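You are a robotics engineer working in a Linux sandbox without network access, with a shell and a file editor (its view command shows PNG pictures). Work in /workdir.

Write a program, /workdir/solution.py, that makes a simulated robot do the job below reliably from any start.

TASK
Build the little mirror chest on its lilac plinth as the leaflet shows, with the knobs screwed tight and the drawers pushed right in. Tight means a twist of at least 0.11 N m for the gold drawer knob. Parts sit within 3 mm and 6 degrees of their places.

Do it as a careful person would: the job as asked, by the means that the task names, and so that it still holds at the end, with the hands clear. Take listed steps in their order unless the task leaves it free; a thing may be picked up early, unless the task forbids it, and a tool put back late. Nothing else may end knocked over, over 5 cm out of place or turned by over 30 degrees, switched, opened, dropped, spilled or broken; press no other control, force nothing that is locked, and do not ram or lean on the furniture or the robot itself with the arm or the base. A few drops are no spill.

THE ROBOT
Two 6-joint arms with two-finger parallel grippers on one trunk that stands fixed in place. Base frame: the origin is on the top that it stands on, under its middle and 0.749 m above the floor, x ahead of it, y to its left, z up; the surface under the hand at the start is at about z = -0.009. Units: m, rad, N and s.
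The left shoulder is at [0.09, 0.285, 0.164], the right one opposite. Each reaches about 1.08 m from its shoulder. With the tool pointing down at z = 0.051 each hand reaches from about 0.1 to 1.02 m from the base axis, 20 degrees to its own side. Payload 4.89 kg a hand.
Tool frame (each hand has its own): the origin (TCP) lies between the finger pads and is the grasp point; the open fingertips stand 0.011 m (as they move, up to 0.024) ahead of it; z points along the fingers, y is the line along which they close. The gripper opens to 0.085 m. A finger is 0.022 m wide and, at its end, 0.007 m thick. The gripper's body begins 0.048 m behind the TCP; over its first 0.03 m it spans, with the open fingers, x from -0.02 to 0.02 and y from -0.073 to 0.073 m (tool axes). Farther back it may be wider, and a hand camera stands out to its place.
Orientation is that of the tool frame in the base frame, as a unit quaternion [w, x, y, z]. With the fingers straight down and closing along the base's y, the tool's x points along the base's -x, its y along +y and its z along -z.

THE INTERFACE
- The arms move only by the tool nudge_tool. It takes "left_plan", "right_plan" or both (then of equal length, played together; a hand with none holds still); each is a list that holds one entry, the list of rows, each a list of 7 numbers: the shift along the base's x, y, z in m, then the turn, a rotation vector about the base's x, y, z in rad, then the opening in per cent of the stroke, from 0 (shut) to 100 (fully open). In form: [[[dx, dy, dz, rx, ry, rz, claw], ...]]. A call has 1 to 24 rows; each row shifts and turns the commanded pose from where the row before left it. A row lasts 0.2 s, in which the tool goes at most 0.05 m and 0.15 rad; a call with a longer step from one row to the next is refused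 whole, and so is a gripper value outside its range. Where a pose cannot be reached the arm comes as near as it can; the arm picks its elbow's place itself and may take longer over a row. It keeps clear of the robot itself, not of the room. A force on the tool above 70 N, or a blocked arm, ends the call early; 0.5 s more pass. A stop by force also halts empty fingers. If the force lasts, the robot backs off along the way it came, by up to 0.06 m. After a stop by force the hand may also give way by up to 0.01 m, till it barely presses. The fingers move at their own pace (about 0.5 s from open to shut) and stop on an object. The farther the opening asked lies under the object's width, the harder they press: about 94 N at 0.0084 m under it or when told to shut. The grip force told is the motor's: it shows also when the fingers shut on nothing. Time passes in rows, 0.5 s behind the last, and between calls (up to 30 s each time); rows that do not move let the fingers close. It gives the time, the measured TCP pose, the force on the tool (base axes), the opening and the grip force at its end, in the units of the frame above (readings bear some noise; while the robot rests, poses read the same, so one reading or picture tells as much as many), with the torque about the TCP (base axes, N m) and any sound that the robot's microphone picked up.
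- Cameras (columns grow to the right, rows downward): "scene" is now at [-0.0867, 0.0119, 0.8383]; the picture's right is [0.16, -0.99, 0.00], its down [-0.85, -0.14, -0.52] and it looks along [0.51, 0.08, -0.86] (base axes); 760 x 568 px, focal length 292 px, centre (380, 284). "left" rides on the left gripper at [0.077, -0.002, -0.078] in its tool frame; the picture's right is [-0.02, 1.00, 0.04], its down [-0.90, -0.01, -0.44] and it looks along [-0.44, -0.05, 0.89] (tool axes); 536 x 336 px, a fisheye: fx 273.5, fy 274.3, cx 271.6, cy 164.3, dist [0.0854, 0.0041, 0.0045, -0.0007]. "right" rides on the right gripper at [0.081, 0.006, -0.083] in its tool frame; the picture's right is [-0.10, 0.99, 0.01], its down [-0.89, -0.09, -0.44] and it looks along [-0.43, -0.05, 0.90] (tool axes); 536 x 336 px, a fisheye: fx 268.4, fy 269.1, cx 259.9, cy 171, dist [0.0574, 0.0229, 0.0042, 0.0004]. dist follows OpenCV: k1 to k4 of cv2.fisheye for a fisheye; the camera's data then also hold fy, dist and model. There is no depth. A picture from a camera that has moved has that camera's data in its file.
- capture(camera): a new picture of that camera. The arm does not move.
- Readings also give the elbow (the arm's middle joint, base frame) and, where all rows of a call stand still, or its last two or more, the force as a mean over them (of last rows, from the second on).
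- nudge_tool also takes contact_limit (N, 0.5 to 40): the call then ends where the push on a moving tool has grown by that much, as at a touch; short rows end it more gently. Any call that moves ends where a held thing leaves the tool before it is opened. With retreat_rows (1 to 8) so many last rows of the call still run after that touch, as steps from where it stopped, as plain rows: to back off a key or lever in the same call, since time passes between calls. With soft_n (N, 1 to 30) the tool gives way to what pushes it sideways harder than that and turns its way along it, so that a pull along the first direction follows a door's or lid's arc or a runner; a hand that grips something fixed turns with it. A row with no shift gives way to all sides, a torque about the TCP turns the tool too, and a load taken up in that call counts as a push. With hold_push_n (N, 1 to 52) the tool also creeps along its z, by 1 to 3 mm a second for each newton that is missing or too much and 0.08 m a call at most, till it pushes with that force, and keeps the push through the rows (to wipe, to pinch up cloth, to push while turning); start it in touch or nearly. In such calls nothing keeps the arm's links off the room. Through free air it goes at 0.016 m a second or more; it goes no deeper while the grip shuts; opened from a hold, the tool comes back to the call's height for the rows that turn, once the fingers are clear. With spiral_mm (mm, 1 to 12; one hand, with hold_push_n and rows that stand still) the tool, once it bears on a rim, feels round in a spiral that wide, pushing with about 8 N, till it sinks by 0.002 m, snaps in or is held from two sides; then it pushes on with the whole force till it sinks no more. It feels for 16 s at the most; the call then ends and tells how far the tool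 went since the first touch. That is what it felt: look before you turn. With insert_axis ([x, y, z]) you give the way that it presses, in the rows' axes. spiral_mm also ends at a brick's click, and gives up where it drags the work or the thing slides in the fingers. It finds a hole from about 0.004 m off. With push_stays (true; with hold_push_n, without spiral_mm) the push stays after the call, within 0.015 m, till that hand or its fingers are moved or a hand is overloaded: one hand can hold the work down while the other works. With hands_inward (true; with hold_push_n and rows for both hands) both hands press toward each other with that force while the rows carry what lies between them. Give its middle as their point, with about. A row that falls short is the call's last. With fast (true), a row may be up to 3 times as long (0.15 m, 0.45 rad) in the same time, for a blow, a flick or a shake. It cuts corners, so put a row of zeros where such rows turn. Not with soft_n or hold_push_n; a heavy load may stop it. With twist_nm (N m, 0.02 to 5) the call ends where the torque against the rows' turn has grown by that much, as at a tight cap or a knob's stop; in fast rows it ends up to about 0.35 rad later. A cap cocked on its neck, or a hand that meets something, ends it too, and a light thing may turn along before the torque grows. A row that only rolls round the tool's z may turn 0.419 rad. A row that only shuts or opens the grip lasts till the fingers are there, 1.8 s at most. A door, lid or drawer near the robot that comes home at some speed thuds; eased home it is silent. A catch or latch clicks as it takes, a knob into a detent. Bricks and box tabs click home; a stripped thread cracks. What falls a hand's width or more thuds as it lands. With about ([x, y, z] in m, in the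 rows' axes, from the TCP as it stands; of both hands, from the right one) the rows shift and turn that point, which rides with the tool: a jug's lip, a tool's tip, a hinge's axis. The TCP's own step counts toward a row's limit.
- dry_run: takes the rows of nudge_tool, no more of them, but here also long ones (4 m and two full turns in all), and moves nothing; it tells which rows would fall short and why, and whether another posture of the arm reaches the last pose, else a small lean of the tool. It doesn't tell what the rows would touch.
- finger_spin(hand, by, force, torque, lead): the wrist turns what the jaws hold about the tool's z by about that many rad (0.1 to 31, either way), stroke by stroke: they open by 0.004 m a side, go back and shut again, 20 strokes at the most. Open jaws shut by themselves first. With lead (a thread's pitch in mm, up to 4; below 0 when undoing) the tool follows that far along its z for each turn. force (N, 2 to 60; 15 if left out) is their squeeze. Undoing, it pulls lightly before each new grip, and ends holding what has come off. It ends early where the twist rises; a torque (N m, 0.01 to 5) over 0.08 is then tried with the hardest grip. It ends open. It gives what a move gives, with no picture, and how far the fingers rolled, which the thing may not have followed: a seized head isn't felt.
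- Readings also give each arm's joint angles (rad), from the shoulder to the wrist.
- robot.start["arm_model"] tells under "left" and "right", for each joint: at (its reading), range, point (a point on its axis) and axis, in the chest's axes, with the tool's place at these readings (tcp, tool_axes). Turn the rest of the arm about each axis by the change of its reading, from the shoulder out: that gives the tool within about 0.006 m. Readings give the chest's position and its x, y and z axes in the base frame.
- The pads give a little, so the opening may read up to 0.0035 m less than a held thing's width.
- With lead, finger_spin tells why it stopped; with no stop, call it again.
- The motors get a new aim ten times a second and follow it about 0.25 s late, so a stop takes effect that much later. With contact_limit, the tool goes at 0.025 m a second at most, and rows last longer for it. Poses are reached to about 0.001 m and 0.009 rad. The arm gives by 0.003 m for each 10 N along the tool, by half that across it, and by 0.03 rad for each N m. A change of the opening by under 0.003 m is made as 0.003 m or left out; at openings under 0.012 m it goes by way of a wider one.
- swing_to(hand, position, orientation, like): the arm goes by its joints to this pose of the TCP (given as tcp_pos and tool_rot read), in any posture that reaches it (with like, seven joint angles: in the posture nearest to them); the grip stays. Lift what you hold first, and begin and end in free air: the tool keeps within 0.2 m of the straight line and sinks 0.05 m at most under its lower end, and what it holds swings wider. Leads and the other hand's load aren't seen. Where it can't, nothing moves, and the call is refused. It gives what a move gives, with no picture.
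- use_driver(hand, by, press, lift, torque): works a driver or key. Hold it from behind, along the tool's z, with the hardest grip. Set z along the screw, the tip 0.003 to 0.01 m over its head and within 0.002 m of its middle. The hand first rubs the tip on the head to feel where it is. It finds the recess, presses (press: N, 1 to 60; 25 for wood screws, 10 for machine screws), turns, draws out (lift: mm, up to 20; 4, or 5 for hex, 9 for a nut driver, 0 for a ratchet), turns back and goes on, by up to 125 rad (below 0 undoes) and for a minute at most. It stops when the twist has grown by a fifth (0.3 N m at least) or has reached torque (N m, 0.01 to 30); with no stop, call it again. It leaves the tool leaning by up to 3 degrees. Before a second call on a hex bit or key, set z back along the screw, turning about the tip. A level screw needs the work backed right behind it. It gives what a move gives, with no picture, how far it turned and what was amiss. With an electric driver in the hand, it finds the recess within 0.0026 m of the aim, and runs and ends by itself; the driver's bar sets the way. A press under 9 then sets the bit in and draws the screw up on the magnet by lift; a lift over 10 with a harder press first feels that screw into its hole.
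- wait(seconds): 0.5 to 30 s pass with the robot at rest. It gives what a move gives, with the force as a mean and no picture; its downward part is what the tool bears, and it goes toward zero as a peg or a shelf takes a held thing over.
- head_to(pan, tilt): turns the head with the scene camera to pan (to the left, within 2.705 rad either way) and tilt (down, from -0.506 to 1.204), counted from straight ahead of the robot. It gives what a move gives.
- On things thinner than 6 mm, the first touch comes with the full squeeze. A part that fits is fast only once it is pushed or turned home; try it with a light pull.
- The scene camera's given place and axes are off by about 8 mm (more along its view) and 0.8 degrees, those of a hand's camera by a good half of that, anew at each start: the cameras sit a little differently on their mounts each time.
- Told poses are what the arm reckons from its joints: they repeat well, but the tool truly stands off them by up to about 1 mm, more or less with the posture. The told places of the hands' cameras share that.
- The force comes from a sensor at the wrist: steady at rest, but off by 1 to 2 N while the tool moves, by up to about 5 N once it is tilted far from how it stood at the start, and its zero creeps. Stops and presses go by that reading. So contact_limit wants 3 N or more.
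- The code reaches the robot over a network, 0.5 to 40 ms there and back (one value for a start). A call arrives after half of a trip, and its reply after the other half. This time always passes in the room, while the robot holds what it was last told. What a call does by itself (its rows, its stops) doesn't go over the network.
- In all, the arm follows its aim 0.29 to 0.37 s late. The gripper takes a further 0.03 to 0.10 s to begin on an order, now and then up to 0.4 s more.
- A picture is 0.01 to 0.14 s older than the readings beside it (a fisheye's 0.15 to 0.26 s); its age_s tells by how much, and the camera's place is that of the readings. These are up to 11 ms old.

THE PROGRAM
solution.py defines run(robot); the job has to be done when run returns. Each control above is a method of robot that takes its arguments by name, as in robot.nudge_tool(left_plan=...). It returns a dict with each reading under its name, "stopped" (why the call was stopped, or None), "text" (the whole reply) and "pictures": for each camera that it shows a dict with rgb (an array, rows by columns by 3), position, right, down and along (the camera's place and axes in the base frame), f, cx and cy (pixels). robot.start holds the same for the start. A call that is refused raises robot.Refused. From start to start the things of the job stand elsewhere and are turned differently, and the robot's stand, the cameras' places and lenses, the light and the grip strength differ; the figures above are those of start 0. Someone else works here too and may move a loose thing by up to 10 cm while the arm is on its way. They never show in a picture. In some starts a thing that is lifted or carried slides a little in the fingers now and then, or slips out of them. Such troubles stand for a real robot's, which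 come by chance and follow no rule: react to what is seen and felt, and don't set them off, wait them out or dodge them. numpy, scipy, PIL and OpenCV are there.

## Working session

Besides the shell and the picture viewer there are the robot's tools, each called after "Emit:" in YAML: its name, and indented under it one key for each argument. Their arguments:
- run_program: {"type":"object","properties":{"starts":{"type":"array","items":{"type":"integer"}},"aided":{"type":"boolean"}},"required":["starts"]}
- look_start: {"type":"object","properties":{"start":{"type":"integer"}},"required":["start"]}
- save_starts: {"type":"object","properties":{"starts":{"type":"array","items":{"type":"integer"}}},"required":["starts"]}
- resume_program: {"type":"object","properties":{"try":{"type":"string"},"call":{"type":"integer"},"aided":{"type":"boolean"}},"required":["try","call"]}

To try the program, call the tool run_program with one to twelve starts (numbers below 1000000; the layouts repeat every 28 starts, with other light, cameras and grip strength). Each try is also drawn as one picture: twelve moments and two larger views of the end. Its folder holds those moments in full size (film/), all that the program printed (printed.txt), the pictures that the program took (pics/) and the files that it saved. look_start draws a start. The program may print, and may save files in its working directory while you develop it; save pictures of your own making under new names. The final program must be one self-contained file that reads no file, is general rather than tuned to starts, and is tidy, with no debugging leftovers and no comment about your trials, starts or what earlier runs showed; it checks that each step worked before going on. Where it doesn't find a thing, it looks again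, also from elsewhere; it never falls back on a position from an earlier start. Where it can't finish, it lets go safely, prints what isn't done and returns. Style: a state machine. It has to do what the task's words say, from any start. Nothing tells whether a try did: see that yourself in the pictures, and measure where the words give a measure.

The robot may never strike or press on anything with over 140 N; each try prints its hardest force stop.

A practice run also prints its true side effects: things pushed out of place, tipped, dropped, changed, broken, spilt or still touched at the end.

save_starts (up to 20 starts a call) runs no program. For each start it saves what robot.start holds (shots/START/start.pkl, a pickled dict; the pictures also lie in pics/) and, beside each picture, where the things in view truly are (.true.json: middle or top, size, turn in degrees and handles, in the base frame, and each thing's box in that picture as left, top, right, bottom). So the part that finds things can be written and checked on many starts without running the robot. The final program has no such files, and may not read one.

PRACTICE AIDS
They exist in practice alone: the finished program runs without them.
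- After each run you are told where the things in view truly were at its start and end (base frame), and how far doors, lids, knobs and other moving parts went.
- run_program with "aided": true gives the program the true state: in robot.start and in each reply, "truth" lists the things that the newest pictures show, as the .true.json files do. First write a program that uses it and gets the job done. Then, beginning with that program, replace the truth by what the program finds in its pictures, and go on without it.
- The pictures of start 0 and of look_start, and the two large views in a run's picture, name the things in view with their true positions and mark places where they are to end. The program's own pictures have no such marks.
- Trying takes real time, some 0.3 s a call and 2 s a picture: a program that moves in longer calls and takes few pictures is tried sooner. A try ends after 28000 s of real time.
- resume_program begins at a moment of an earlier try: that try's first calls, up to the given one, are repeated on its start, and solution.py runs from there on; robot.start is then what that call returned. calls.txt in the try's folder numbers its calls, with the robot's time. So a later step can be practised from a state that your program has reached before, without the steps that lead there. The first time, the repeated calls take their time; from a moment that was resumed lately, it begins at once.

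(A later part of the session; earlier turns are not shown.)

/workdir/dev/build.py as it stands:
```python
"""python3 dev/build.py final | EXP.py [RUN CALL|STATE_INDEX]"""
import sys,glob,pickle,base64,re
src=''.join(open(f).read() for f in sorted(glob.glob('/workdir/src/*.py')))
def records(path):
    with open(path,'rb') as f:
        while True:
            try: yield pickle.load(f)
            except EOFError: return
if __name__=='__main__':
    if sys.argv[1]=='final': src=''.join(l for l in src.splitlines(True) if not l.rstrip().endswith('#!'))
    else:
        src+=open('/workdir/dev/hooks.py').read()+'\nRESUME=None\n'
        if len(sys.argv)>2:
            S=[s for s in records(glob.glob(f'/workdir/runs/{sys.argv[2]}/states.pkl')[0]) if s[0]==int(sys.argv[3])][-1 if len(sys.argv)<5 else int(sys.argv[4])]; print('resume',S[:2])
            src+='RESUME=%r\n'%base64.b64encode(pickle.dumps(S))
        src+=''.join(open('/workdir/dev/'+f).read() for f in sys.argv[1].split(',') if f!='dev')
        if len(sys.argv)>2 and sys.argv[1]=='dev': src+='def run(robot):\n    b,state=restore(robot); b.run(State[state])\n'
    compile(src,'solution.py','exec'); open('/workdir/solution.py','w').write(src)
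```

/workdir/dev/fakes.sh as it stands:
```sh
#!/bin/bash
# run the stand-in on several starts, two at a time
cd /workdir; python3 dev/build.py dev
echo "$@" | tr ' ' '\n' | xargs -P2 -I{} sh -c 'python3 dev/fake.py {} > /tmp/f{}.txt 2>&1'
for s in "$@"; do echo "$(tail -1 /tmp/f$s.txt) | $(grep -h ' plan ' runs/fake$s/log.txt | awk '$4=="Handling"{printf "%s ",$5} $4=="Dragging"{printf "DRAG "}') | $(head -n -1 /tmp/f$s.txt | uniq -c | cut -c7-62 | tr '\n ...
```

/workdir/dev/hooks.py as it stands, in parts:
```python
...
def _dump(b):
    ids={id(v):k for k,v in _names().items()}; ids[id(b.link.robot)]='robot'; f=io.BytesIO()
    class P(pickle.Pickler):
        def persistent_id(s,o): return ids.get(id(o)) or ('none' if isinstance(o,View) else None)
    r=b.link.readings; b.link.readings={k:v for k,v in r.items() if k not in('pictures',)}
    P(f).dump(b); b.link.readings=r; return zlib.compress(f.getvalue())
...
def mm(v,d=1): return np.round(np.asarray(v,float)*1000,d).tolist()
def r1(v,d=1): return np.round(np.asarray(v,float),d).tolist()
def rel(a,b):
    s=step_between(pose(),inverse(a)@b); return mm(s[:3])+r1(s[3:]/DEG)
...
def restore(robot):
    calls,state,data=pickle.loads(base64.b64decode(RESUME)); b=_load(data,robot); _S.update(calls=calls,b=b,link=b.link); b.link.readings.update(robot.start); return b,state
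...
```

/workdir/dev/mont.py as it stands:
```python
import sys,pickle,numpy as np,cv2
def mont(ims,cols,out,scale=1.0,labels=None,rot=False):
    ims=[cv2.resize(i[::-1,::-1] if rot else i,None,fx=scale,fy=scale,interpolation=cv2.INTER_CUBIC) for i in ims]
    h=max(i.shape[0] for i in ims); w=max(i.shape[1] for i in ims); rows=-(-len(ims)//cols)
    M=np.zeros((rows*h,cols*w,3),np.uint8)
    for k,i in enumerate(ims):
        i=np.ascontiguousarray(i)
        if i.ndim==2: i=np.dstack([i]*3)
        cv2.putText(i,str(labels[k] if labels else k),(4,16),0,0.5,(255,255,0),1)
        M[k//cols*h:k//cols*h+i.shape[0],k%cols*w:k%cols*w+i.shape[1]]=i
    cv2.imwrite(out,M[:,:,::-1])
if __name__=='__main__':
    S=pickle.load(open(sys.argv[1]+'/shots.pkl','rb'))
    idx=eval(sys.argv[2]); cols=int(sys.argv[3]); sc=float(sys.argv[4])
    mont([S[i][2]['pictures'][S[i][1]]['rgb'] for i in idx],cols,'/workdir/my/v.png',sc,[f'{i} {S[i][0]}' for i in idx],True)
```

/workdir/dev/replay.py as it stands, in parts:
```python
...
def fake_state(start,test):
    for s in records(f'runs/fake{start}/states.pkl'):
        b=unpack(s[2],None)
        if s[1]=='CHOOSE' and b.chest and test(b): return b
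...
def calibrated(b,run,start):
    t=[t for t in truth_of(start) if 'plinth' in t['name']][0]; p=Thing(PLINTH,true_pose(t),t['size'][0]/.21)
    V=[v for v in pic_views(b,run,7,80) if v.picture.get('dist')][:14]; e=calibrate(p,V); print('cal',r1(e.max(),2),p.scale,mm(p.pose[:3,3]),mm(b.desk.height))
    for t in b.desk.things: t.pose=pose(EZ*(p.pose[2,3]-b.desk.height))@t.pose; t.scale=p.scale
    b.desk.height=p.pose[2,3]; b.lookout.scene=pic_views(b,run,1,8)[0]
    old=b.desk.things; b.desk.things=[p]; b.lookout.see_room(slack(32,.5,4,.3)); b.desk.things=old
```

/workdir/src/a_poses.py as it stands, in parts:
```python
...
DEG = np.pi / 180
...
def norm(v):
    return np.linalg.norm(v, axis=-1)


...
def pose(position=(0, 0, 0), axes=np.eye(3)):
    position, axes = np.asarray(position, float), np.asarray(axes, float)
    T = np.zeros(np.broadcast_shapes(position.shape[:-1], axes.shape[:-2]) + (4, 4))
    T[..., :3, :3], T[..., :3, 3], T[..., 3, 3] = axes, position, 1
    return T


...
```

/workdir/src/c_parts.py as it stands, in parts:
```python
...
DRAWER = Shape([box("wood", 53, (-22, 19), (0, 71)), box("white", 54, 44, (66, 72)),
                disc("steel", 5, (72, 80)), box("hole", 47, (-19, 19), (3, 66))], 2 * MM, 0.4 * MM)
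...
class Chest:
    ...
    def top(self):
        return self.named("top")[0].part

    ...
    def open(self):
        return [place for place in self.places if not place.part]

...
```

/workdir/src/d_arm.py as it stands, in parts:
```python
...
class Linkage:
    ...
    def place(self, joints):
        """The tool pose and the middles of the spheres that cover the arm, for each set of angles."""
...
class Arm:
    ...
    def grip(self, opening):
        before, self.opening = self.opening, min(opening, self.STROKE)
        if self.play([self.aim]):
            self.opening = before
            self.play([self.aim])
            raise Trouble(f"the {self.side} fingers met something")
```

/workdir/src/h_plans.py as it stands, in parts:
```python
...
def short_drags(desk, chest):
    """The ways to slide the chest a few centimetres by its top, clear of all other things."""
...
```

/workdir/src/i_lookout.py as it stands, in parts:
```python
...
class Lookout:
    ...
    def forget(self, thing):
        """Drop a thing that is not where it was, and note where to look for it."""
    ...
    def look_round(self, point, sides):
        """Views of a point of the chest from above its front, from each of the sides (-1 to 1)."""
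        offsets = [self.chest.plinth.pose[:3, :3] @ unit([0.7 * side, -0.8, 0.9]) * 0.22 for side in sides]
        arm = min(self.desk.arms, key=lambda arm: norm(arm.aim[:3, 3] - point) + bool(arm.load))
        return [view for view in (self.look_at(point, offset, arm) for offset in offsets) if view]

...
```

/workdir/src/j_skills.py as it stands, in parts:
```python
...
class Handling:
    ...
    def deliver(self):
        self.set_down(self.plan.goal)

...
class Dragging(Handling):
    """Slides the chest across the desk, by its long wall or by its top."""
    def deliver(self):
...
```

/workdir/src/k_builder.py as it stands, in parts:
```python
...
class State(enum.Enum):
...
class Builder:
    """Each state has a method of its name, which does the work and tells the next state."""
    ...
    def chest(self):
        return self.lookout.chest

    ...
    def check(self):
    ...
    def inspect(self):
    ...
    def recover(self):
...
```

```bash
cd /workdir; cat src/i_lookout.py; cat dev/load.py dev/t_top.py; ls runs | tail -30 | tr '\n' ' '
```

```text
# ------------------------------------------------------------------ looking

class Lookout:
    """Moves the cameras about and keeps the model of the desk and the chest up to date."""

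    REGION = np.array([[-0.06, -0.52], [0.74, 0.62]])
    STATIONS = np.array([(0.25, -0.37, 0), (0.44, -0.41, 0), (0.6, -0.32, 0),
                         (0.42, -0.16, 0), (0.29, -0.02, 0), (0.13, -0.13, 0)])
    # distance, roll, tilt, lean, right, down
    CALIBRATION = ((0.24, -145, 0, 0, 0, 5), (0.24, -85, 30, 180, -20, 10), (0.24, -15, 35, -90, 0, 0),
                   (0.22, -15, 40, 180, 0, 15), (0.24, 30, 35, 90, 10, 15), (0.21, 65, 0, 0, -15, 15),
                   (0.24, 120, 0, 0, 0, 0))

    def __init__(self, link, desk):
        self.link, self.desk, self.eyes = link, desk, Eyes(link, desk.arms)
        self.scene, self.chest, self.gaps, self.searches = None, None, [], 0

    @property
    def loose(self):
        """The parts that are neither in the chest nor in a hand."""
        taken = self.chest.things + [arm.load for arm in self.desk.arms]
        return [thing for thing in self.desk.things if isinstance(thing, Part) and thing not in taken]

    def missing(self, kind):
        return len(self.chest.named(kind.name)) - sum(thing.shape is kind.shape for thing in self.desk.things)

    @property
    def lacking(self):
        return [kind for kind in KINDS.values() if self.missing(kind)]

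    def forget(self, thing):
        """Drop a thing that is not where it was, and note where to look for it."""
        note("forget", getattr(getattr(thing, "kind", 0), "name", "rack"), mm(thing.middle, 0))  #!
        self.desk.things.remove(thing)
        self.gaps.append(thing.middle * [1, 1, 0])
        for place in self.chest.places:
            if place.part is thing:
                place.part = None

    # ---- taking pictures

    def safe(self, arm, tools, hands=(None,)):
        """Those of the poses that are clear, also of these other hands, once raised above unknown things."""
        load = arm.load and arm.load.placed(arm.hold)
        tools = np.array([self.desk.lifted(tool, 0.012, arm.width, load) for tool in tools])
        for hand in hands:
            tools = tools[self.desk.clearance(arm, tools, arm.width if load else arm.STROKE, load, hand) > 0.015]
        return tools

    def viewpoints(self, arm, point, offset, hands=(None,)):
        """The safe poses in which the hand's camera looks at the point from that offset, easiest first."""
        tools = facing(point + offset, heading(np.arange(8) * np.pi / 4), -offset) @ inverse(self.eyes.mounts[arm])
        strain = norm(arm.linkage.solve(tools)[0] - arm.joints) + 3 * tools[:, 2, 2]
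        return self.safe(arm, tools[np.argsort(strain)], hands)

    def look_between_fingers(self, arm):
        if not arm.load and arm.opening < arm.STROKE:
            arm.grip(arm.STROKE)
        return self.eyes.look(arm.side)

    def look_from(self, arm, tools):
        """A view from the first of the poses that the arm can get to, or None."""
        for tool in tools[:3]:
            if self.desk.reach(arm, tool):
                return self.look_between_fingers(arm)
        return None

    def look_at(self, point, offset, arm=None):
        """A view of the point from about that offset, by the given arm if it can, else by the other."""
        arm = arm or min(self.desk.arms, key=lambda arm: norm(point - arm.linkage.base) + bool(arm.load))
        for slant, arm in itertools.product((1, 0.5, 0), (arm, self.desk.other(arm))):
            view = self.look_from(arm, self.viewpoints(arm, point, norm(offset) * unit(offset * [slant, slant, 1])))
            if view:
                return view
        return None

    def look_down(self, point, height, arm=None):
        """A view of a point on the desk, from above or, near the desk's borders, from farther in."""
        point = np.r_[point[:2], self.desk.height]
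        inward = np.r_[(0.28, 0) - point[:2], 0]
        for pull in (0.15, 0.5):
            view = self.look_at(point + pull * inward / 2, EZ * height + pull * inward / 2, arm)
            if view:
                return [view]
        return []

    def look_about(self, point, distance):
        """Views of a point on the desk from above and from all sides."""
        sides = heading(np.arange(4) * np.pi / 2 + self.desk.chance.uniform(0, np.pi))
        views = (self.look_at(np.r_[point[:2], self.desk.height], distance * unit(EZ + 0.6 * side))
                 for side in (0, *sides))
        return list(filter(None, views))

    def look_round(self, point, sides):
        """Views of a point of the chest from above its front, from each of the sides (-1 to 1)."""
        offsets = [self.chest.plinth.pose[:3, :3] @ unit([0.7 * side, -0.8, 0.9]) * 0.22 for side in sides]
        arm = min(self.desk.arms, key=lambda arm: norm(arm.aim[:3, 3] - point) + bool(arm.load))
        return [view for view in (self.look_at(point, offset, arm) for offset in offsets) if view]

    # ---- the first look round

    def find_plinth(self):
        """Find the room and the plinth, and calibrate the cameras on the plinth."""
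        desk = self.desk
        self.link.call("head_to", pan=desk.chance.uniform(-0.08, 0.08), tilt=1.05)
        self.scene = self.eyes.look("scene")
        desk.set_room(*find_room(self.scene, desk.height))
        lids = likely_spots([self.scene], PLINTH.high[:2], desk.height + 0.01, self.REGION)[:2]
        hints = sorted((lid[:3, 3] for _, lid in lids), key=lambda hint: norm(hint - (0.27, 0.05, 0)))
        for hint in [*hints, *self.STATIONS[::-1], *self.STATIONS * [1, -1, 1]]:
            views, region = self.look_down(hint, 0.3), around(hint, 0.13)
            found = [pair for scale in (0.92, 0.97, 1.02) if views
                     for pair in sightings([Thing(PLINTH, pose(), scale)], views, desk, region, 1, slack(5, 4, 10, 1))]
            score, plinth = max(found, key=lambda pair: pair[0], default=(0, None))
            note("plinth?", mm(hint, 0), [round(pair[0], 2) for pair in found])  #!
            if score > 0.58:
                plinth.pose = levelled(plinth.pose, desk.height)
                self.calibrate_on(plinth)
                desk.things, desk.height = [plinth], plinth.pose[2, 3]
                self.see_room(slack(32, 0.5, 4, 0.3))
                self.chest = Chest(plinth)
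                return
        raise Trouble("the plinth was not found")

    def calibrate_on(self, plinth):
        views = []
        for arm in sorted(self.desk.arms, key=lambda arm: norm(arm.aim[:3, 3] - plinth.middle)):
            for distance, roll, tilt, *rest in self.CALIBRATION:
                tools = [self.eyes.aiming(arm, plinth.middle, distance, roll, tilt * part, *rest)
                         for part in (1, 0.7, 0.4, 0)]
                views += filter(None, [self.look_from(arm, self.safe(arm, tools))])
        errors = calibrate(plinth, views)
        note("cal", r1(errors, 2), round(plinth.scale, 4), mm(plinth.pose[:3, 3]))  #!
        if len(views) < 6 or (errors > 0.5).sum() > 1:
            raise Trouble("the views of the plinth do not agree")

    def see_room(self, *slacks):
        """Find the room anew, with the scene camera's view aligned on what the hands' cameras have found."""
        desk, scene = self.desk, copy.copy(self.scene)
        seen = [thing.placed(thing.pose) for thing in desk.things]
        frame = facing(seen[0].middle, scene.pose[:3, 1], seen[0].middle - scene.eye)
        shares = [share(fit(seen, [scene], (), freedom, frame)) for freedom in slacks]
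        note("room", r1(shares, 2), rel(desk.things[0].pose, seen[0].pose))  #!
        if shares[-1] > 0.5:
            scene.told = desk.things[0].pose @ inverse(seen[0].pose) @ scene.told
            desk.set_room(*find_room(scene, desk.height))

    # ---- searching

    def search(self):
        """Look about where things went missing and then, if the kit is not complete, all over the desk."""
        self.searches += 1
        gaps, self.gaps = self.gaps[:2], []
        for gap in gaps:
            views = self.look_about(gap, 0.3)
            self.take_stock(views)
            for kind in self.lacking:
                self.find_fallen(kind, views, around(gap, 0.17))
        if self.lacking or not gaps:
            shift = self.desk.chance.uniform(-0.04, 0.04, 3) * (len(self.desk.things) > 1)
            views = [view for arm, station in itertools.product(self.desk.arms, self.STATIONS)
                     for view in self.look_down(station * arm.linkage.mirror + shift, 0.34, arm)]
            self.take_stock(views)
            if self.searches == 1 and len(self.desk.things) > 1:
                self.see_room(slack(30, 1.5, 15, 1), slack(5, 2, 25, 3))
            for kind in self.lacking:
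                self.find_parts(kind, views)
            for kind in self.lacking:
                self.find_fallen(kind, views, self.REGION)
        self.gaps = []

    def take_stock(self, views):
        if not views:
            raise Trouble("the desk could not be looked at")
        self.find_chest(views)
        self.notice_gaps(views)
        self.find_racks(views)

    def find_chest(self, views):
        """Find the chest anew if it is not where it was."""
        chest = self.chest
        things = sorted(chest.things, key=lambda thing: thing is not chest.top)
        near = best_views(things[0], views, self.desk.things)
        if seen_share(things[0], near[0], ()) < 0.7 or self.track_chest(near) > 0.5:
            return
        models = [thing.placed(inverse(chest.plinth.pose) @ thing.pose) for thing in things]
        for score, found in sightings(models, views, self.desk.among([]), self.REGION, 3)[:1]:
            note("chest anew?", score, mm(found.middle, 0))  #!
            if score > 0.5:
                move_all(things, found.pose @ inverse(things[0].pose))

    def notice_gaps(self, views):
        """Forget the things that the views should show well, but don't."""
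        for thing in self.desk.without(self.chest.plinth, *(arm.load for arm in self.desk.arms)).things:
            others, trial = self.desk.without(thing).things, thing.placed(thing.pose)
            near = [view for view in views
                    if norm(view.eye - thing.middle) < 0.42 and seen_share(thing, view, others) > 0.6]
            if near and all(likeness(trial, [view], others) < 0.5 for view in near):
                near = best_views(trial, near, others)
                fit([trial], near, others, slack(3, 3, 1))
                note(" doubt", getattr(getattr(thing, "kind", 0), "name", "rack"), likeness(trial, near, others))  #!
                if likeness(trial, near, others) < 0.38:
                    self.forget(thing)

    def find_racks(self, views):
        desk = self.desk
        for shape in RACKS:
            rack, *parts = full_rack(shape, self.chest.scale)
            known = [thing for thing in desk.things if thing.shape is shape]
            if not known:
                found = sightings([rack, *(part for part in parts if self.missing(part.kind))],
                                  views, desk, self.REGION, 3)
                note("racks", [(round(score, 2), mm(thing.middle[:2], 0)) for score, thing in found])  #!
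                known = [thing for score, thing in found[:1] if score > 0.43]
                desk.things += known
            expected = [part.placed(rack.pose @ part.pose) for rack in known for part in parts]
            expected = [part for part in expected
                        if self.missing(part.kind) and not overlaps(part, self.loose, -2 * MM)]
            for part in expected:
                score = pin_down([part], views, desk.things + expected,
                                 [slack(2, 16 if part.shape is POST else 1), slack(6, 3, 2, 14)])
                note(" in rack", part.kind.name, score)  #!
                self.admit(part, score, 0.45)

    def find_parts(self, kind, views):
        """Find parts that stand upright on the desk."""
        desk = self.desk
        found = sightings([Part(kind, pose(), self.chest.scale)], views, desk, self.REGION, 3 * self.missing(kind) + 1)
        note("found", kind.name, [(round(score, 2), mm(part.middle[:2], 0)) for score, part in found if score > 0.25])  #!
        for score, part in found:
            if not overlaps(part, desk.things, 3 * MM):
                self.admit(part, score, 0.33)

    def admit(self, part, score, least):
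        """Add a sighted part to the known things; unless it is plain in the first search, after a closer look."""
        if self.missing(part.kind) and score > 0.6 and self.searches == 1:
            self.desk.things.append(part)
        elif self.missing(part.kind) and score > least:
            self.confirm(part)

    def find_fallen(self, kind, views, region):
        """Find parts that may lie any way up."""
        desk, model, spots = self.desk, Part(kind, pose(), self.chest.scale), []
        for score, guess in fallen_sightings(model, views, desk, region):
            if score < 0.33 or not self.missing(kind) or len(spots) > 2:
                break
            if all(norm(guess.middle - spot) > 0.03 for spot in spots):
                spots.append(guess.middle)
                self.confirm(guess)

    def confirm(self, guess):
        """Look at a likely part from all sides, and add it to the known things if it is there."""
        desk, views = self.desk, self.look_about(guess.middle, 0.22)
        found = [(rating(guess, views, desk), guess)]
        if found[0][0] < 0.7:
            found += fallen_sightings(guess, views, desk, around(guess.middle, guess.shape.radius + 0.03))
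        part = max(found, key=lambda pair: pair[0])[1]
        score = rating(part, views, desk, part.look_alikes)
        note("confirm", part.kind.name, mm(guess.middle, 0), found[0][0], score, mm(part.middle, 0), r1(part.pose[2, :3], 2))  #!
        if score > 0.55:
            part.pose = pose(EZ * max(0.0, desk.height - part.bottom)) @ part.pose
            desk.things.append(part)

    # ---- keeping track

    def track_chest(self, views, but=None):
        """Fit the chest as a whole; tells the share of its edges that was seen."""
        plinth, things = self.chest.plinth, self.chest.things
        move_all(things, levelled(plinth.pose, self.desk.height) @ inverse(plinth.pose))
        start, fitted = plinth.pose, [thing for thing in things if thing is not but]
        seen = locate(fitted, views, self.desk.things, [slack(1.5, 0.7), slack(7, 3.5), slack(20, 9)])
        if seen < 0.45:
            move_all(fitted, start @ inverse(plinth.pose))
        move_all(set(things) - set(fitted), plinth.pose @ inverse(start))
        note("  chest", seen, rel(start, plinth.pose))  #!
        return seen

    def see_chest(self, views, but=None):
        if self.track_chest(views, but) < 0.45:
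            self.gaps.append(self.chest.plinth.middle)
            raise Trouble("the chest is not where it was")

    def see_part(self, part, views):
        """Fit a part by itself; one that is not there is forgotten."""
        start = part.pose
        locate([part], views, self.desk.things, [slack(3, 3, 1, 0.7), slack(14, 14, 1, 0.7)])
        support = edge_support([part], views, self.desk.things)
        note("  part", part.kind.name, share(support), len(support), likeness(part, views, self.desk.things), rel(start, part.pose))  #!
        if len(support) < 20:
            part.pose = start
        elif likeness(part, views, self.desk.things) < 0.4:
            self.forget(part)
            raise Trouble(f"the {part.kind.name} is not where it was")

    def find_open_side(self, part, arm):
        """Look at one side of an upright post or drawer after the other, and turn its model to the open one."""
        turns = spins(part.pose[:3, 3], 4 if part.shape is POST else 2)
        others, supports = self.desk.without(part).things, []
        for turn in turns:
            trial = part.placed(turn @ part.pose)
            offset = 0.2 * unit(trial.pose[:3, :3] @ OPEN_SIDES[part.shape] + 1.3 * EZ)
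            view = self.look_at(part.middle, offset, arm) or self.eyes.look(arm.side)
            fit([trial], [view], others, slack(2, 2, 1, 0.7))
            supports.append(opening_support(trial, view, others))
            if supports[-1] > 0.6:
                break
        note("  groove", r1(supports, 2))  #!
        part.pose, part.examined = turns[np.argmax(supports)] @ part.pose, True

    def came_along(self, rack, part, before, after):
        """Whether a rack hangs on a part, judging by views from before and after that was lifted."""
        others, foot = self.desk.without(rack).things, pose((*part.middle[:2], rack.middle[2] + LIFT))
        stayed = rack.placed(rack.pose)
        locate([stayed], [before], others, [slack(2, 1), slack(10, 6)], foot)
        raised = rack.placed(pose(0.8 * LIFT * EZ) @ stayed.pose)
        against = locate([stayed], [after], others, [slack(1.5, 1), slack(3, 3)], foot)
        in_favour = locate([raised], [after], others, [slack(2, 4, 4, 6), slack(3, 12, 5, 9)], foot)
        note("  rack?", part.kind.name, against, in_favour)  #!
        return in_favour > max(0.45, against + 0.17)

    def look_across(self, arm, point, way):
        """The other hand's view of the arm's load near that point, along the line on which the fingers close.

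        That hand keeps clear of the way (poses) that the arm is to go.
        The arms reckon a little differently, so the view is shifted to agree about the chest.
        """
        other, chest, across = self.desk.other(arm), self.chest, unit(arm.tool[:3, 1] * [1, 1, 0])
        across = across * np.copysign(1, across @ (other.linkage.base - point))
        offsets = [0.26 * unit(turned(turn * DEG * EZ)[:3, :3] @ across * side + rise * EZ)
                   for turn, rise in ((0, 0.8), (30, 0.8), (-30, 0.8), (40, 1.3), (-40, 1.3)) for side in (1, -1)]
        hands = [hand_at(tool, arm.width + RELEASE_GAP) for tool in (arm.tool, *way)]
        for tool in (tool for offset in offsets for tool in self.viewpoints(other, point, offset, hands)[:1]):
            if self.desk.withdraw(other, tool):
                view, start = self.look_between_fingers(other), chest.plinth.pose
                self.see_chest([view])
                back = start @ inverse(chest.plinth.pose)
                move_all(chest.things, back)
                view.told = back @ view.told
                return [view]
        return []

    def see_load(self, arm, views):
        """Find how the part sits in the fingers. It takes two views to tell that it has slid far down."""
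        arm.load.pose = arm.tool @ arm.hold
        slacks = [np.r_[np.array([shift, 0.6, shift]) * MM, np.array([0.7, turn, 0.7]) * DEG]
                  for shift, turn in ((1.5, 1.5), (6, 6), (12, 18))]
        moves, enough = ([pose(), pose(-EZ * 18 * MM)], 0.9) if len(views) > 1 else ([pose()], 0.7)
        start = arm.hold  #!
        seen = locate([arm.load], views, self.chest.things, slacks, arm.tool @ pose(EZ * 0.01), moves, enough)
        note("  load", seen, len(views), rel(pose(), inverse(arm.tool) @ arm.load.pose @ inverse(start)))  #!
        if seen < 0.42:
            raise Trouble(f"the {arm.load.kind.name} has shifted too far in the fingers")
        arm.hold = inverse(arm.tool) @ arm.load.pose
        for view in views:
            view.held = {arm.load: copy.copy(arm.load)}

    def see_drawer(self, drawer, views):
        """Find how far a drawer stands out of its bay, in doubt as far as was thought; tells the share seen."""
        others = self.desk.without(self.chest.plinth, drawer).things
        outs = np.array([0, -4, 4, 8, 12])
        trials = [drawer.placed(drawer.at(z=out)) for out in outs]
        shares = [share(fit([trial], views, others, slack(2, 1))) for trial in trials]
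        best = np.argmax(shares + 0.12 * (outs == 0))
        drawer.pose = trials[best].pose
        return shares[best]

    def is_seated(self, place, views):
        """Whether a placed part is in its seat (a drawer may stand out of it); None if the views don't show it."""
        self.see_chest(views, but=place.part)
        part, model = place.part, self.chest.model(place)
        if len(edge_support([part], views, self.desk.things)) < 20:
            return None
        if place.host:
            part.pose = model.pose @ pose(EZ * self.chest.standing_out(place.host))
        if part.shape is DRAWER:
            seen = self.see_drawer(part, views)
        else:
            seen = locate([part], views, self.desk.things, [slack(1.5, 1, 1.5, 0.7), slack(5, 3, 7, 3)])
        mouths = part.kind.tips + EZ * part.kind.depth
        misses = (part.to_world(mouths) - model.to_world(mouths)) @ model.pose[:3, :3]
        note("  seated?", part.kind.name, len(views), seen, mm(norm(misses[:, :2]).max()), mm(misses[:, 2].max()), rel(model.pose, part.pose))  #!
        deep = bool(place.host) or misses[:, 2].max() < (0.04 if part.kind.name == "drawer" else 2.4 * MM)
        seated = bool(seen > 0.3 and norm(misses[:, :2]).max() < 4 * MM and deep)
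        if seated:
            part.pose = model.pose @ pose(EZ * misses[:, 2].mean() * (part.kind.name == "drawer"))
        return seated

    def check_top(self):
        """See that the top is still in its seat, as long as it could be put back there: before it bears posts."""
        chest, place = self.chest, self.chest.named("top")[0]
        if not place.part or any(post.part for post in chest.named("post")):
            return
        for sides in ((-1, 1), (-0.6, 0, 0.6)):
            if self.is_seated(place, self.look_round(place.part.middle, sides)) is not False:
                return
        place.part = None
        raise Trouble("the top has come off its seat")
"""exec solution.py (dev build) and give access to saved states/shots"""
import os,sys; os.environ['OMP_NUM_THREADS']='1'; sys.path.insert(0,'/workdir/dev'); os.chdir('/workdir')
import glob
from build import records
from mont import mont
from fake import Fake,truth_of
exec(compile(''.join(open(f).read() for f in sorted(glob.glob('/workdir/src/*.py'))+['/workdir/dev/hooks.py']+[f'/workdir/dev/{x}' for x in os.environ.get('EXTRA','').split(',') if x]),'sol','exec'))
note=lambda *a:print(*[round(float(x),2) if isinstance(x,(float,np.floating)) else x for x in a])
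unpack=_load
def rundir(run): return glob.glob(f'/workdir/runs/{run}')[0]
def state(run,calls): return _load([s for s in records(rundir(run)+'/states.pkl') if s[0]<=calls][-1][2],None)
def shots(run): return {r[0]:r for r in records(rundir(run)+'/shots.pkl')}
def view_of(rec,after=None):
    """the view, and the builder as it was when the picture was taken (or at record `after`)"""
    n,name,r,data=rec; b=_load((after or rec)[3],None); P=dict(r['pictures'][name]); P['rgb']=cv2.imdecode(P['rgb'],1); b.link.readings.update(r,pictures={name:P})
    v=b.lookout.eyes.view(name); v.number=n; return v,b
def draw(view,things,others=(),k=2,box=None):
    x0,y0,w,h=box or (0,0,*view.image.shape[1::-1]); im=cv2.resize(np.asarray(view.picture['rgb'])[y0:y0+h,x0:x0+w],None,fx=k,fy=k,interpolation=cv2.INTER_CUBIC)
    for t in things:
        for u in view.edges(t,list(dict.fromkeys([*things,*others])),1).pixels-[x0,y0]: cv2.circle(im,tuple(int(x) for x in np.round(((u+.5)*k-.5)*8)),6,(0,255,0),-1,cv2.LINE_AA,3)
    return im
if __name__=='__main__':
    S=shots(sys.argv[1]); idx=eval(sys.argv[2])
    mont([cv2.imdecode(S[i][2]['pictures'][S[i][1]]['rgb'],1) for i in idx],int(sys.argv[3]),'my/v.png',float(sys.argv[4]),list(idx),True)
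"""false alarms of the top's seat check on logged look_round views"""
exec(open('/workdir/dev/t_slide.py').read().split("N=0")[0])
R=[]
for run in [d.split('/')[-1] for a in sys.argv[1:] for d in sorted(glob.glob('/workdir/runs/'+a))]:
    S=shots(run)
    for w in [l.split() for l in open(rundir(run)+'/log.txt')]:
        if w[2]!='seated?' or w[3] not in('top','knob') or w[4]!='3': continue
        n=int(w[1][1:]); b=unpack(S[n][3],None)
        if b.chest.named('post')[0].part: continue
        views=[mk(b,S[k]) for k in sorted(k for k in S if k<=n)[-2:]]; o=[]; note=lambda *a:o.append(a)
        try: r=b.lookout.is_seated(b.chest.named('top')[0],views)
        except Trouble: r='T'
        if r is not True: print(run,n,r,o)
        else: R.append([o[0][1],*o[1][3:6]])
print(len(R),'chest, seen, lateral, height: min',r1(np.min(R,0),2),'max',r1(np.max(R,0),2))
fake1 fake10 fake12 fake13 fake14 fake15 fake16 fake17 fake18 fake19 fake2 fake20 fake21 fake22 fake23 fake24 fake25 fake26 fake27 fake3 fake39 fake4 fake5 fake6 fake60 fake68 fake7 fake75 fake8 fake9 
```

```bash
cd /workdir; grep -n "solution\|src" dev/fake.py; ls runs | grep -E '^04[1-9]' | tr '\n' ' '; echo; cat runs/044_start60/printed.txt | uniq -c; sed -n '360,470p' runs/044_start60/calls.txt | cut -c1-110 | awk 'NR%2==0' | head -60
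```

```text
52:        d=f'/workdir/runs/fake{st}'; os.system(f'rm -rf {d}; mkdir -p {d}'); os.chdir(d); G={}; exec(compile(open('/workdir/solution.py').read(),'/workdir/solution.py','exec'),G); t0=time.time()
041_start51 041_start52 041_start53 041_start55 041_start57 041_start58 041_start63 041_start64 041_start67 041_start69 041_start70 041_start78 042_start53 043_start64 044_start60 044_start61 044_start62 044_start65 044_start66 044_start68 044_start71 044_start72 044_start73 044_start75 044_start76 044_start77 
      1 FETCH: the drawer slipped out of the fingers
      1 DELIVER: the drawer slipped out of the fingers
      1 FETCH: the drawer is not between the fingers
     12 DELIVER: the chest is not where it was
      1 Not done: a drawer is not fitted; a drawer is not fitted; a drawer is not fitted; a knob is not fitted; a knob is not fitted; a knob is not fitted; a post is not fitted; a post is not fitted; a pane is not fitted; a rail is not fitted.
361 555.3 s nudge_tool
363 556.3 s capture
365 559.7 s wait
367 562.0 s nudge_tool
369 563.1 s capture
371 574.9 s wait
373 576.1 s nudge_tool
375 580.6 s nudge_tool
377 583.8 s nudge_tool
379 587.8 s nudge_tool
381 592.0 s nudge_tool
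383 595.6 s nudge_tool
385 597.7 s wait
387 600.9 s nudge_tool
389 601.9 s capture
391 605.3 s wait
393 607.4 s nudge_tool
395 608.5 s capture
397 615.0 s wait
399 626.4 s nudge_tool
401 627.5 s capture
403 629.7 s nudge_tool
405 634.2 s nudge_tool
407 637.4 s nudge_tool
409 644.7 s nudge_tool
411 648.1 s nudge_tool
413 649.2 s capture
415 655.7 s wait
417 657.9 s nudge_tool
419 658.9 s capture
421 663.1 s wait
423 666.5 s nudge_tool
425 667.5 s capture
427 703.0 s nudge_tool
429 704.1 s capture
431 707.3 s wait
433 709.6 s nudge_tool
435 710.7 s capture
437 716.3 s wait
439 718.5 s nudge_tool
441 719.6 s capture
443 737.2 s nudge_tool
445 738.3 s capture
447 742.9 s nudge_tool
449 745.0 s nudge_tool
451 747.8 s nudge_tool
453 754.8 s nudge_tool
455 757.2 s nudge_tool
457 761.3 s nudge_tool
459 767.3 s nudge_tool
461 769.4 s wait
463 771.8 s nudge_tool
465 772.8 s capture
467 776.0 s wait
469 779.1 s nudge_tool
```

```bash
cd /workdir; cp solution.py /tmp/fake_solution.py; sed -i "s#open('/workdir/solution.py').read(),'/workdir/solution.py'#open('/tmp/fake_solution.py').read(),'/tmp/fake_solution.py'#" dev/fake.py; sed 's#python3 dev/build.py dev#cp solution.py /tmp/keep.py; python3 dev/build.py dev; cp solution.py /tmp/fake_solution.py; cp /tmp/keep.py solution.py#' dev/fakes.sh > dev/fakes2.sh; chmod +x dev/fakes2.sh
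grep -E "== CHOOSE| plan " runs/041_start53/log.txt | cut -c1-90 | head -50; sed -n '330,660p' runs/044_start60/calls.txt | awk '{printf "%s:%s ",$1,substr($4,1,1)}'; ls runs/044_start60/pics | wc -l;  ls runs/044_start60/
```

```text
  113 #88 == CHOOSE
  113 #88 plan Seating long wall right 3.36 tilt 0.0
  187 #118 == CHOOSE
  187 #118 plan Dragging long wall right 1.07 tilt 0.0
  210 #134 == CHOOSE
  210 #134 plan Seating short wall right 3.49 tilt 0.0
  255 #167 == CHOOSE
  255 #167 plan Seating short wall right 3.52 tilt 0.0
  308 #199 == CHOOSE
  308 #199 plan Seating short wall right 4.09 tilt 0.0
  366 #235 == CHOOSE
  366 #235 plan Seating short wall right 5.24 tilt 15.0
  448 #275 == CHOOSE
  448 #275 plan Seating top right 3.54 tilt 0.0
  515 #323 == CHOOSE
  515 #323 plan Sliding drawer left 4.08 tilt 35.0
  569 #356 == CHOOSE
  569 #356 plan Pushing drawer left 1.95 tilt 45.0
  572 #359 == CHOOSE
  572 #359 plan Pushing drawer left 1.95 tilt 45.0
  575 #362 == CHOOSE
  575 #362 plan Pushing drawer left 1.95 tilt 45.0
  578 #365 == CHOOSE
  578 #365 plan Pushing drawer left 1.95 tilt 45.0
  580 #368 == CHOOSE
  580 #368 plan Pushing drawer left 1.95 tilt 45.0
  583 #371 == CHOOSE
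  583 #371 plan Pushing drawer left 1.95 tilt 45.0
  598 #381 == CHOOSE
  598 #381 plan Sliding drawer right 5.94 tilt 55.0
  655 #417 == CHOOSE
  655 #417 plan Pushing drawer right 3.21 tilt 55.0
  671 #427 == CHOOSE
  671 #427 plan Sliding drawer left 5.6 tilt 25.0
  732 #465 == CHOOSE
  732 #465 plan Pushing drawer left 2.08 tilt 45.0
  750 #475 == CHOOSE
  750 #475 plan Screwing knob right 3.84 tilt 55.0
 1097 #651 == CHOOSE
 1097 #651 plan Screwing knob right 3.6 tilt 55.0
 1452 #832 == CHOOSE
 1452 #832 plan Screwing knob right 3.64 tilt 55.0
 1793 #1009 == CHOOSE
 1793 #1009 plan Seating post right 3.13 tilt 0.0
 1813 #1017 == CHOOSE
 1813 #1017 plan Seating post right 3.13 tilt 0.0
 1862 #1052 == CHOOSE
 1862 #1052 plan Seating post right 3.34 tilt 0.0
 1877 #1060 == CHOOSE
 1877 #1060 plan Seating post right 3.35 tilt 0.0
330:c 331:n 332:n 333:n 334:n 335:n 336:n 337:n 338:n 339:n 340:w 341:c 342:n 343:w 344:c 345:n 346:w 347:c 348:n 349:w 350:c 351:n 352:w 353:c 354:n 355:n 356:w 357:c 358:n 359:w 360:c 361:n 362:w 363:c 364:n 365:w 366:c 367:n 368:w 369:c 370:n 371:w 372:c 373:n 374:n 375:n 376:n 377:n 378:n 379:n 380:n 381:n 382:n 383:n 384:n 385:w 386:c 387:n 388:w 389:c 390:n 391:w 392:c 393:n 394:w 395:c 396:n 397:w 398:c 399:n 400:w 401:c 402:n 403:n 404:n 405:n 406:n 407:n 408:n 409:n 410:n 411:n 412:w 413:c 414:n 415:w 416:c 417:n 418:w 419:c 420:n 421:w 422:c 423:n 424:w 425:c 426:n 427:n 428:w 429:c 430:n 431:w 432:c 433:n 434:w 435:c 436:n 437:w 438:c 439:n 440:w 441:c 442:n 443:n 444:w 445:c 446:n 447:n 448:n 449:n 450:n 451:n 452:n 453:n 454:n 455:n 456:n 457:n 458:n 459:n 460:n 461:w 462:c 463:n 464:w 465:c 466:n 467:w 468:c 469:n 470:w 471:c 472:n 473:w 474:c 475:n 476:n 477:w 478:c 479:n 480:n 481:n 482:n 483:n 484:n 485:n 486:w 487:c 488:n 489:w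 490:c 491:n 492:w 493:c 494:n 495:w 496:c 497:n 498:n 499:w 500:c 501:n 502:w 503:c 504:n 505:w 506:c 507:n 508:w 509:c 510:n 511:w 512:c 513:n 514:n 515:w 516:c 517:n 518:n 519:w 520:c 521:n 522:n 523:n 524:n 525:n 526:n 527:n 528:n 529:n 530:n 531:n 532:n 533:w 534:c 535:n 536:w 537:c 538:n 539:w 540:c 541:n 542:w 543:c 544:n 545:w 546:c 547:n 548:n 549:w 550:c 551:n 552:n 553:n 554:n 555:n 556:n 557:n 558:n 559:n 560:n 561:n 562:n 563:w 564:c 565:n 566:n 567:w 568:c 569:n 570:n 571:n 572:n 573:n 574:n 575:n 576:n 577:n 578:w 579:c 580:n 581:w 582:c 583:n 584:n 585:n 586:n 587:n 588:n 589:w 590:c 591:n 592:w 593:c 594:n 595:w 596:c 597:n 598:w 599:c 600:n 601:w 602:c 603:n 604:w 605:c 606:n 607:n 608:w 609:c 610:n 611:n 612:n 613:n 614:n 615:n 616:n 617:n 618:w 619:c 620:n 621:n 622:w 623:c 624:n 625:n 626:w 627:c 628:n 629:n 630:w 631:c 632:n 633:w 634:c 635:n 636:w 637:c 638:n 639:w 640:c 641:n 642:n 643:w 644:c 645:n 646:w 647:c 648:n 649:n 650:n 651:n 652:n 653:n 654:n 655:w 656:c 657:n 658:n 659:w 660:c 482
calls.txt
film
film.png
pics
printed.txt
solution.py
```

```bash
cd /workdir; cat > dev/x1.py <<'EOF'
def run(robot):
    b,state=restore(robot)
    for k in (-1,-8):
        plans=sorted(short_drags(b.desk,b.chest),key=lambda p:p.cost); p=plans[k]
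        print(len(plans),rel(b.chest.plinth.pose,p.goal),p.arm.side,p.grip.tilt/DEG)
        b.job=Dragging(b.lookout,p)
        try: b.job.deliver()
        except Trouble as t: print('T',t); b.recover()
        print('off',rel(p.goal,b.chest.plinth.pose),mm(b.chest.plinth.pose[:3,3]))
    print(b.inspect(),[p.fault for p in b.chest.places]) if not b.chest.open else b.lookout.look_round(b.chest.top.middle,(0,))
EOF
python3 dev/build.py x1.py 041_start53 832; cat /tmp/fakes_all.txt; ls -la /tmp/f[0-9]*.txt | awk '{print $8,$9}' | sort | tail -8
```

```text
resume (832, 'FETCH')
04:58 /tmp/f27.txt
10:02 /tmp/f60.txt
10:02 /tmp/f68.txt
10:02 /tmp/f75.txt
10:11 /tmp/f0.txt
10:11 /tmp/f1.txt
10:11 /tmp/f2.txt
10:11 /tmp/f3.txt
```

Emit:
resume_program:
  try: "041_start53"
  call: 832

```text
start 53: the program ran to its end; ended at 1526 s after 47 calls; force stops 0; side effects: none; picture: runs/046_start53/film.png
truly, at the start (base frame, m): lilac chest plinth middle [0.26, 0.064, 0.0], turned -13.0 degrees; short chest wall middle [0.211, 0.399, 0.024], turned 84.0 degrees; short chest wall middle [0.205, 0.347, 0.024], turned 84.0 degrees; short chest wall middle [0.199, 0.295, 0.024], turned 84.0 degrees; short chest wall middle [0.194, 0.242, 0.024], turned 84.0 degrees; long chest wall middle [0.279, 0.313, 0.024], turned 84.0 degrees; lilac chest top middle [0.462, 0.262, 0.005], turned -161.0 degrees; floral chest drawer middle [0.232, -0.045, 0.03], turned -12.0 degrees; floral chest drawer middle [0.412, -0.083, 0.03], turned -108.0 degrees; floral chest drawer middle [0.304, -0.238, 0.03], turned -99.0 degrees; grooved mirror post middle [0.459, -0.178, 0.04], turned 70.0 degrees; grooved mirror post middle [0.393, -0.354, 0.04], turned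 -29.0 degrees; acrylic mirror pane middle [0.426, -0.266, 0.03], turned 70.0 degrees; lilac heart rail middle [0.402, 0.103, 0.012], turned -76.0 degrees; gold drawer knob middle [0.241, -0.121, 0.001], turned -86.0 degrees; gold drawer knob middle [0.233, -0.25, 0.001], turned -105.0 degrees
truly, at the end (base frame, m): lilac chest plinth middle [0.179, -0.006, 0.0], turned 32.0 degrees; short chest wall middle [0.257, 0.036, 0.028], turned -148.0 degrees; short chest wall middle [0.207, 0.006, 0.028], turned -149.0 degrees; short chest wall middle [0.156, -0.025, 0.028], turned -149.0 degrees; short chest wall middle [0.105, -0.056, 0.028], turned -149.0 degrees; lilac chest top middle [0.179, -0.006, 0.063], turned 31.0 degrees; floral chest drawer middle [0.132, -0.042, 0.028], turned 32.0 degrees; floral chest drawer middle [0.232, 0.019, 0.028], turned 31.0 degrees; floral chest drawer middle [0.182, -0.011, 0.028], turned 32.0 degrees; grooved mirror post middle [0.459, -0.178, 0.04], turned 70.0 degrees; grooved mirror post middle [0.393, -0.354, 0.04], turned -29.0 degrees; acrylic mirror pane middle [0.426, -0.266, 0.03], turned 70.0 degrees; lilac heart rail middle [0.402, 0.103, 0.012], turned -76.0 degrees; gold drawer knob middle [0.241, -0.121, 0.001], turned -86.0 degrees; gold drawer knob middle [0.152, -0.075, 0.028], turned 32.0 degrees; gold drawer knob middle [0.202, -0.044, 0.028], turned -148.0 degrees
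35 [0.0, -72.0, 0.0, 0.0, -0.0, 24.0] right 0.0
off [0.5, 0.9, -0.1, 0.1, 0.0, -0.1] [238.8, 31.7, -7.3]
38 [-72.0, 0.0, 0.0, 0.0, 0.0, 0.0] left 0.0
off [0.9, -0.7, -0.1, 0.0, 0.0, -0.3] [178.8, -6.4, -7.4]
```

```bash
cd /workdir; cat > dev/mk60.py <<'EOF'
exec(open('/workdir/dev/replay.py').read())
b=fake_state(60,lambda b:b.chest.top); calibrated(b,'044_start60',60)
for t in b.desk.things: print(getattr(getattr(t,'kind',0),'name','-'),mm(t.middle,0),r1(np.arctan2(t.pose[1,0],t.pose[0,0])/DEG,0))
b.job=None
pickle.dump((384,'CHOOSE',_dump(b)),open('runs/044_start60/states.pkl','wb'))
EOF
python3 dev/mk60.py; cat dev/pics.py; ls runs/044_start60/pics | grep png | sed 's/.png//' | tr '\n' ' ' | cut -c1-2500; grep " plan " runs/fake60/log.txt | head -12
```

```text
cal 0.23 0.9485339289551807 [311.8, 54.8, -2.2] -2.0
room [0.92] [8.4, -13.2, -0.2, 0.0, 0.1, -0.1]
- [290.0, 80.0, 7.0] 9.0
- [262.0, 307.0, 5.0] 65.0
long wall [284.0, 115.0, 33.0] 9.0
short wall [261.0, 71.0, 33.0] 9.0
short wall [202.0, 61.0, 33.0] 9.0
short wall [320.0, 80.0, 33.0] 9.0
short wall [379.0, 89.0, 33.0] 9.0
- [393.0, -321.0, 5.0] 91.0
pane [393.0, -321.0, 36.0] 91.0
post [395.0, -416.0, 46.0] 91.0
post [391.0, -226.0, 46.0] 91.0
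top [290.0, 80.0, 69.0] 9.0
drawer [362.0, -38.0, 36.0] -115.0
drawer [212.0, -244.0, 36.0] -108.0
drawer [271.0, -379.0, 36.0] -68.0
rail [165.0, -70.0, 18.0] -115.0
knob [263.0, -69.0, 6.0] -76.0
knob [293.0, -309.0, 6.0] 49.0
knob [390.0, -135.0, 6.0] 0.0
import sys,glob,cv2,re; sys.path.insert(0,'/workdir/dev')
from mont import mont
F=sorted(glob.glob(f'/workdir/runs/{sys.argv[1]}/pics/*.png'),key=lambda f:int(f.split('/')[-1].split('_')[0]))
F=[f for f in F if int(sys.argv[2])<=int(f.split('/')[-1].split('_')[0])<=int(sys.argv[3])][::int(sys.argv[4])]
mont([cv2.imread(f)[...,::-1].copy() for f in F],int(sys.argv[5]),'/workdir/my/v.png',float(sys.argv[6]),[f.split('/')[-1][:-4] for f in F],True)
000_left 000_right 000_scene 006_scene 009_left 013_left 016_left 020_left 023_left 027_left 030_left 034_left 039_right 043_right 047_right 050_right 054_right 057_right 061_right 065_left 068_left 072_left 075_left 080_left 084_left 087_right 091_right 094_right 098_right 1002_left 1006_right 1014_left 1018_left 101_right 1021_left 1024_left 1027_left 1030_left 1034_right 1038_right 1041_right 1044_right 1054_right 1058_left 105_right 1062_left 1065_left 1068_left 1071_left 1074_left 1077_right 1080_left 1089_right 1092_left 1095_left 1098_left 1101_left 1104_left 1109_left 110_right 1121_left 1130_left 120_right 123_right 127_left 132_right 134_left 142_right 147_right 157_right 162_right 171_right 174_right 177_left 182_right 184_left 197_right 202_right 210_right 214_right 217_left 221_right 224_left 231_right 236_right 245_right 249_right 253_left 260_right 262_left 268_right 275_right 283_right 287_right 291_left 297_right 299_left 305_right 310_left 320_left 323_left 327_left 331_right 337_left 339_right 350_left 356_left 359_left 364_right 368_right 371_right 383_right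 386_right 389_right 392_right 395_right 400_left 403_left 406_left 409_left 412_left 416_left 430_left 433_left 437_left 440_left 443_left 446_left 459_left 462_left 465_left 468_left 471_left 476_left 479_left 482_left 485_left 488_left 493_left 510_left 513_left 516_left 520_left 523_left 527_left 536_left 539_left 543_left 546_left 550_left 553_left 556_left 559_left 562_left 566_left 571_left 585_left 588_left 591_left 594_left 597_left 602_right 616_right 620_right 632_right 635_left 643_right 646_left 649_left 652_left 655_left 658_left 663_left 673_left 677_right 681_left 686_right 689_right 692_right 695_right 699_left 702_right 711_left 715_left 718_left 723_left 726_left 729_left 733_right 737_right 740_right 743_right 753_right 756_left 761_left 764_left 767_left 770_left 773_left 776_right 779_left 787_right 790_left 793_left 796_left 799_left 802_left 808_left 819_left 823_right 827_right 830_right 833_right 836_right 839_right 844_left 847_right 855_left 861_left 864_left 867_left 870_left 873_left 876_left 892_left 896_right 911_right 915_left 928_left 932_right 945_right 950_left 962_left 967_left 976_left 981_right 985_left 989_right 992_right 995_right 998_right 
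   89 #89 plan Seating long wall right 3.33 tilt 0.0
  118 #117 plan Dragging long wall right 1.07 tilt 0.0
  132 #130 plan Seating short wall right 3.42 tilt 0.0
  160 #159 plan Seating short wall right 3.49 tilt 0.0
  191 #188 plan Seating short wall right 3.48 tilt 0.0
  223 #217 plan Seating short wall right 4.03 tilt 0.0
  259 #248 plan Seating top left 3.39 tilt 0.0
  311 #292 plan Sliding drawer right 4.39 tilt 45.0
  350 #324 plan Pushing drawer right 2.42 tilt 45.0
  362 #334 plan Sliding drawer right 3.56 tilt 45.0
  397 #364 plan Pushing drawer right 2.14 tilt 45.0
  409 #374 plan Handling knob left 3.48 tilt 0.0
```

```bash
cd /workdir; cat src/d_arm.py | sed -n '70,214p'
```

```text
    def sweep(self, start, goal):
        """The tool poses, a row apart, on the straight way in joint space from start to goal."""
        (a, b), _ = self.solve(np.array([start, goal]))
        shares = np.linspace(0, 1, 60)
        fine = self.place(a + shares[:, None] * (b - a))[0]
        lengths, angles = apart(fine[:-1], fine[1:])
        rows = np.r_[0, np.cumsum(np.maximum(lengths / Arm.ROW_LENGTH, angles / Arm.ROW_ANGLE))]
        shares = np.interp(np.linspace(0, rows[-1], int(rows[-1]) + 2)[1:-1], rows, shares)
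        return np.array([*self.place(a + shares[:, None] * (b - a))[0], goal])


class Link:
    """The robot's controls, with the newest readings kept."""

    def __init__(self, robot):
        self.robot, self.readings = robot, dict(robot.start)

    def call(self, control, **arguments):
        try:
            reply = getattr(self.robot, control)(**arguments)
        except self.robot.Refused as refusal:
            raise Trouble(f"{control} was refused: {refusal}") from refusal
        self.readings.update(reply)
        return reply


class Arm:
    """One arm with its gripper. The aim is the commanded pose, the tool the measured one.

    The load is the part in the fingers, the hold its pose in the tool frame and the span its width.
    """

    ROW_LENGTH, ROW_ANGLE, ROWS = 0.044, 0.135, 24
    STROKE = 0.0853
    RESOLUTION = np.array([MM] * 3 + [0.5 * DEG] * 3)

    def __init__(self, link, side):
        self.link, self.side = link, side
        self.linkage = Linkage(link.readings["arm_model"][side], link.readings["chest position"])
        self.aim, self.opening = self.tool, self.STROKE
        self.load, self.hold, self.span = None, None, 0.0
        self.busy = self.snagged = False

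    def reading(self, name):
        return np.array(self.link.readings[f"{self.side}_{name}"], float)

    @property
    def tool(self):
        return pose(self.reading("tcp_pos"), Rotation.from_quat(np.roll(self.reading("tool_rot"), -1)).as_matrix())

    @property
    def force(self):
        return self.reading("wrist_force")

    @property
    def width(self):
        return float(self.reading("grip_width"))

    @property
    def joints(self):
        return self.reading("joint angles")[Linkage.JOINTS]

    @property
    def spheres(self):
        return self.linkage.place(self.joints[None])[1][0]

    @property
    def hand(self):
        return hand_at(self.tool, self.width)

    @property
    def lost_load(self):
        return bool(self.load) and self.width < self.span - 2.5 * MM

    def play(self, path, **options):
        """Command the poses of the path, one a row. Tells whether the robot stopped early."""
        path = np.array(path)
        claw = float(np.clip(100 * self.opening / self.STROKE, 0, 100))
        stopped = False
        for first in range(0, len(path), self.ROWS):
            poses = np.array([self.aim, *path[first:first + self.ROWS]])
            rows = [[*row, claw] for row in step_between(poses[:-1], poses[1:]).tolist()]
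            stopped = bool(self.link.call("nudge_tool", **{f"{self.side}_plan": [rows]}, **options)["stopped"])
            self.aim = self.tool if stopped or "hold_push_n" in options else poses[-1]
            if self.load:
                self.load.pose = self.tool @ self.hold
            if self.lost_load:
                raise Trouble(f"the {self.load.kind.name} slipped out of the fingers")
            if stopped:
                break
            distance, angle = apart(self.aim, self.tool)
            if distance > 0.025 or angle > 0.1:
                self.aim = self.tool
                raise Trouble(f"the {self.side} arm fell short of its aim")
        return stopped

    def follow(self, path):
        """Go along a path through free air."""
        if self.play(path):
            raise Trouble(f"the {self.side} arm was stopped on its way: {self.link.readings['stopped']}")

    def journey(self, path):
        """Follow a planned route, and keep in mind if that fails."""
        self.snagged = True
        self.follow(path)
        self.snagged = False

    def line(self, start, goal, pace=1.0):
        distance, angle = apart(start, goal)
        return between(start, goal, 1 + int(max(distance / self.ROW_LENGTH, angle / self.ROW_ANGLE) / pace))

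    def glide(self, goal, pace=1.0, **options):
        """Go straight to the goal. Tells whether the robot stopped early."""
        return self.play(self.line(self.aim, goal, pace), **options)

    def rest(self, rows=2):
        self.follow([self.aim] * rows)

    def nudge(self, step):
        """Shift and turn the tool by six numbers."""
        self.follow([pose(step[:3]) @ turned(step[3:], self.aim[:3, 3]) @ self.aim] * 2)

    def settle(self, goal):
        self.arrive(self.line(self.aim, goal))

    def arrive(self, path):
        """Follow a path through free air, and come as near to its end as the motors' resolution allows."""
        goal = path[-1]
        self.follow([*path, goal])
        for _ in range(2):
            self.aim = self.tool
            error = step_between(self.aim, goal) / self.RESOLUTION
            if np.abs(error).max() < 0.65:
                break
            self.nudge(np.round(error) * self.RESOLUTION)
        self.aim = self.tool
        if apart(self.aim, goal)[0] > 4 * MM:
            raise Trouble(f"the {self.side} arm did not arrive")

    def grip(self, opening):
        before, self.opening = self.opening, min(opening, self.STROKE)
        if self.play([self.aim]):
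            self.opening = before
            self.play([self.aim])
            raise Trouble(f"the {self.side} fingers met something")
```

```bash
cd /workdir; cat > dev/x2.py <<'EOF'
def run(robot):
    b,state=restore(robot)
    for a in b.desk.arms: a.aim,a.opening,a.load=a.tool,a.width,None
    b.lookout.forget(min((t for t in b.lookout.loose if t.shape is DRAWER),key=lambda t:norm(t.middle-(.362,-.038,.036))))
    def once():
        r=Builder.check(b)
        return None if b.job.place.tries else r
    Builder.__getattribute__=lambda s,k:once if k=='check' else object.__getattribute__(s,k)
    b.run(State.RECOVER)
EOF
python3 dev/build.py x2.py 044_start60 384; python3 dev/pics.py 044_start60 383 493 2 4 0.7
```

```text
resume (384, 'CHOOSE')
```

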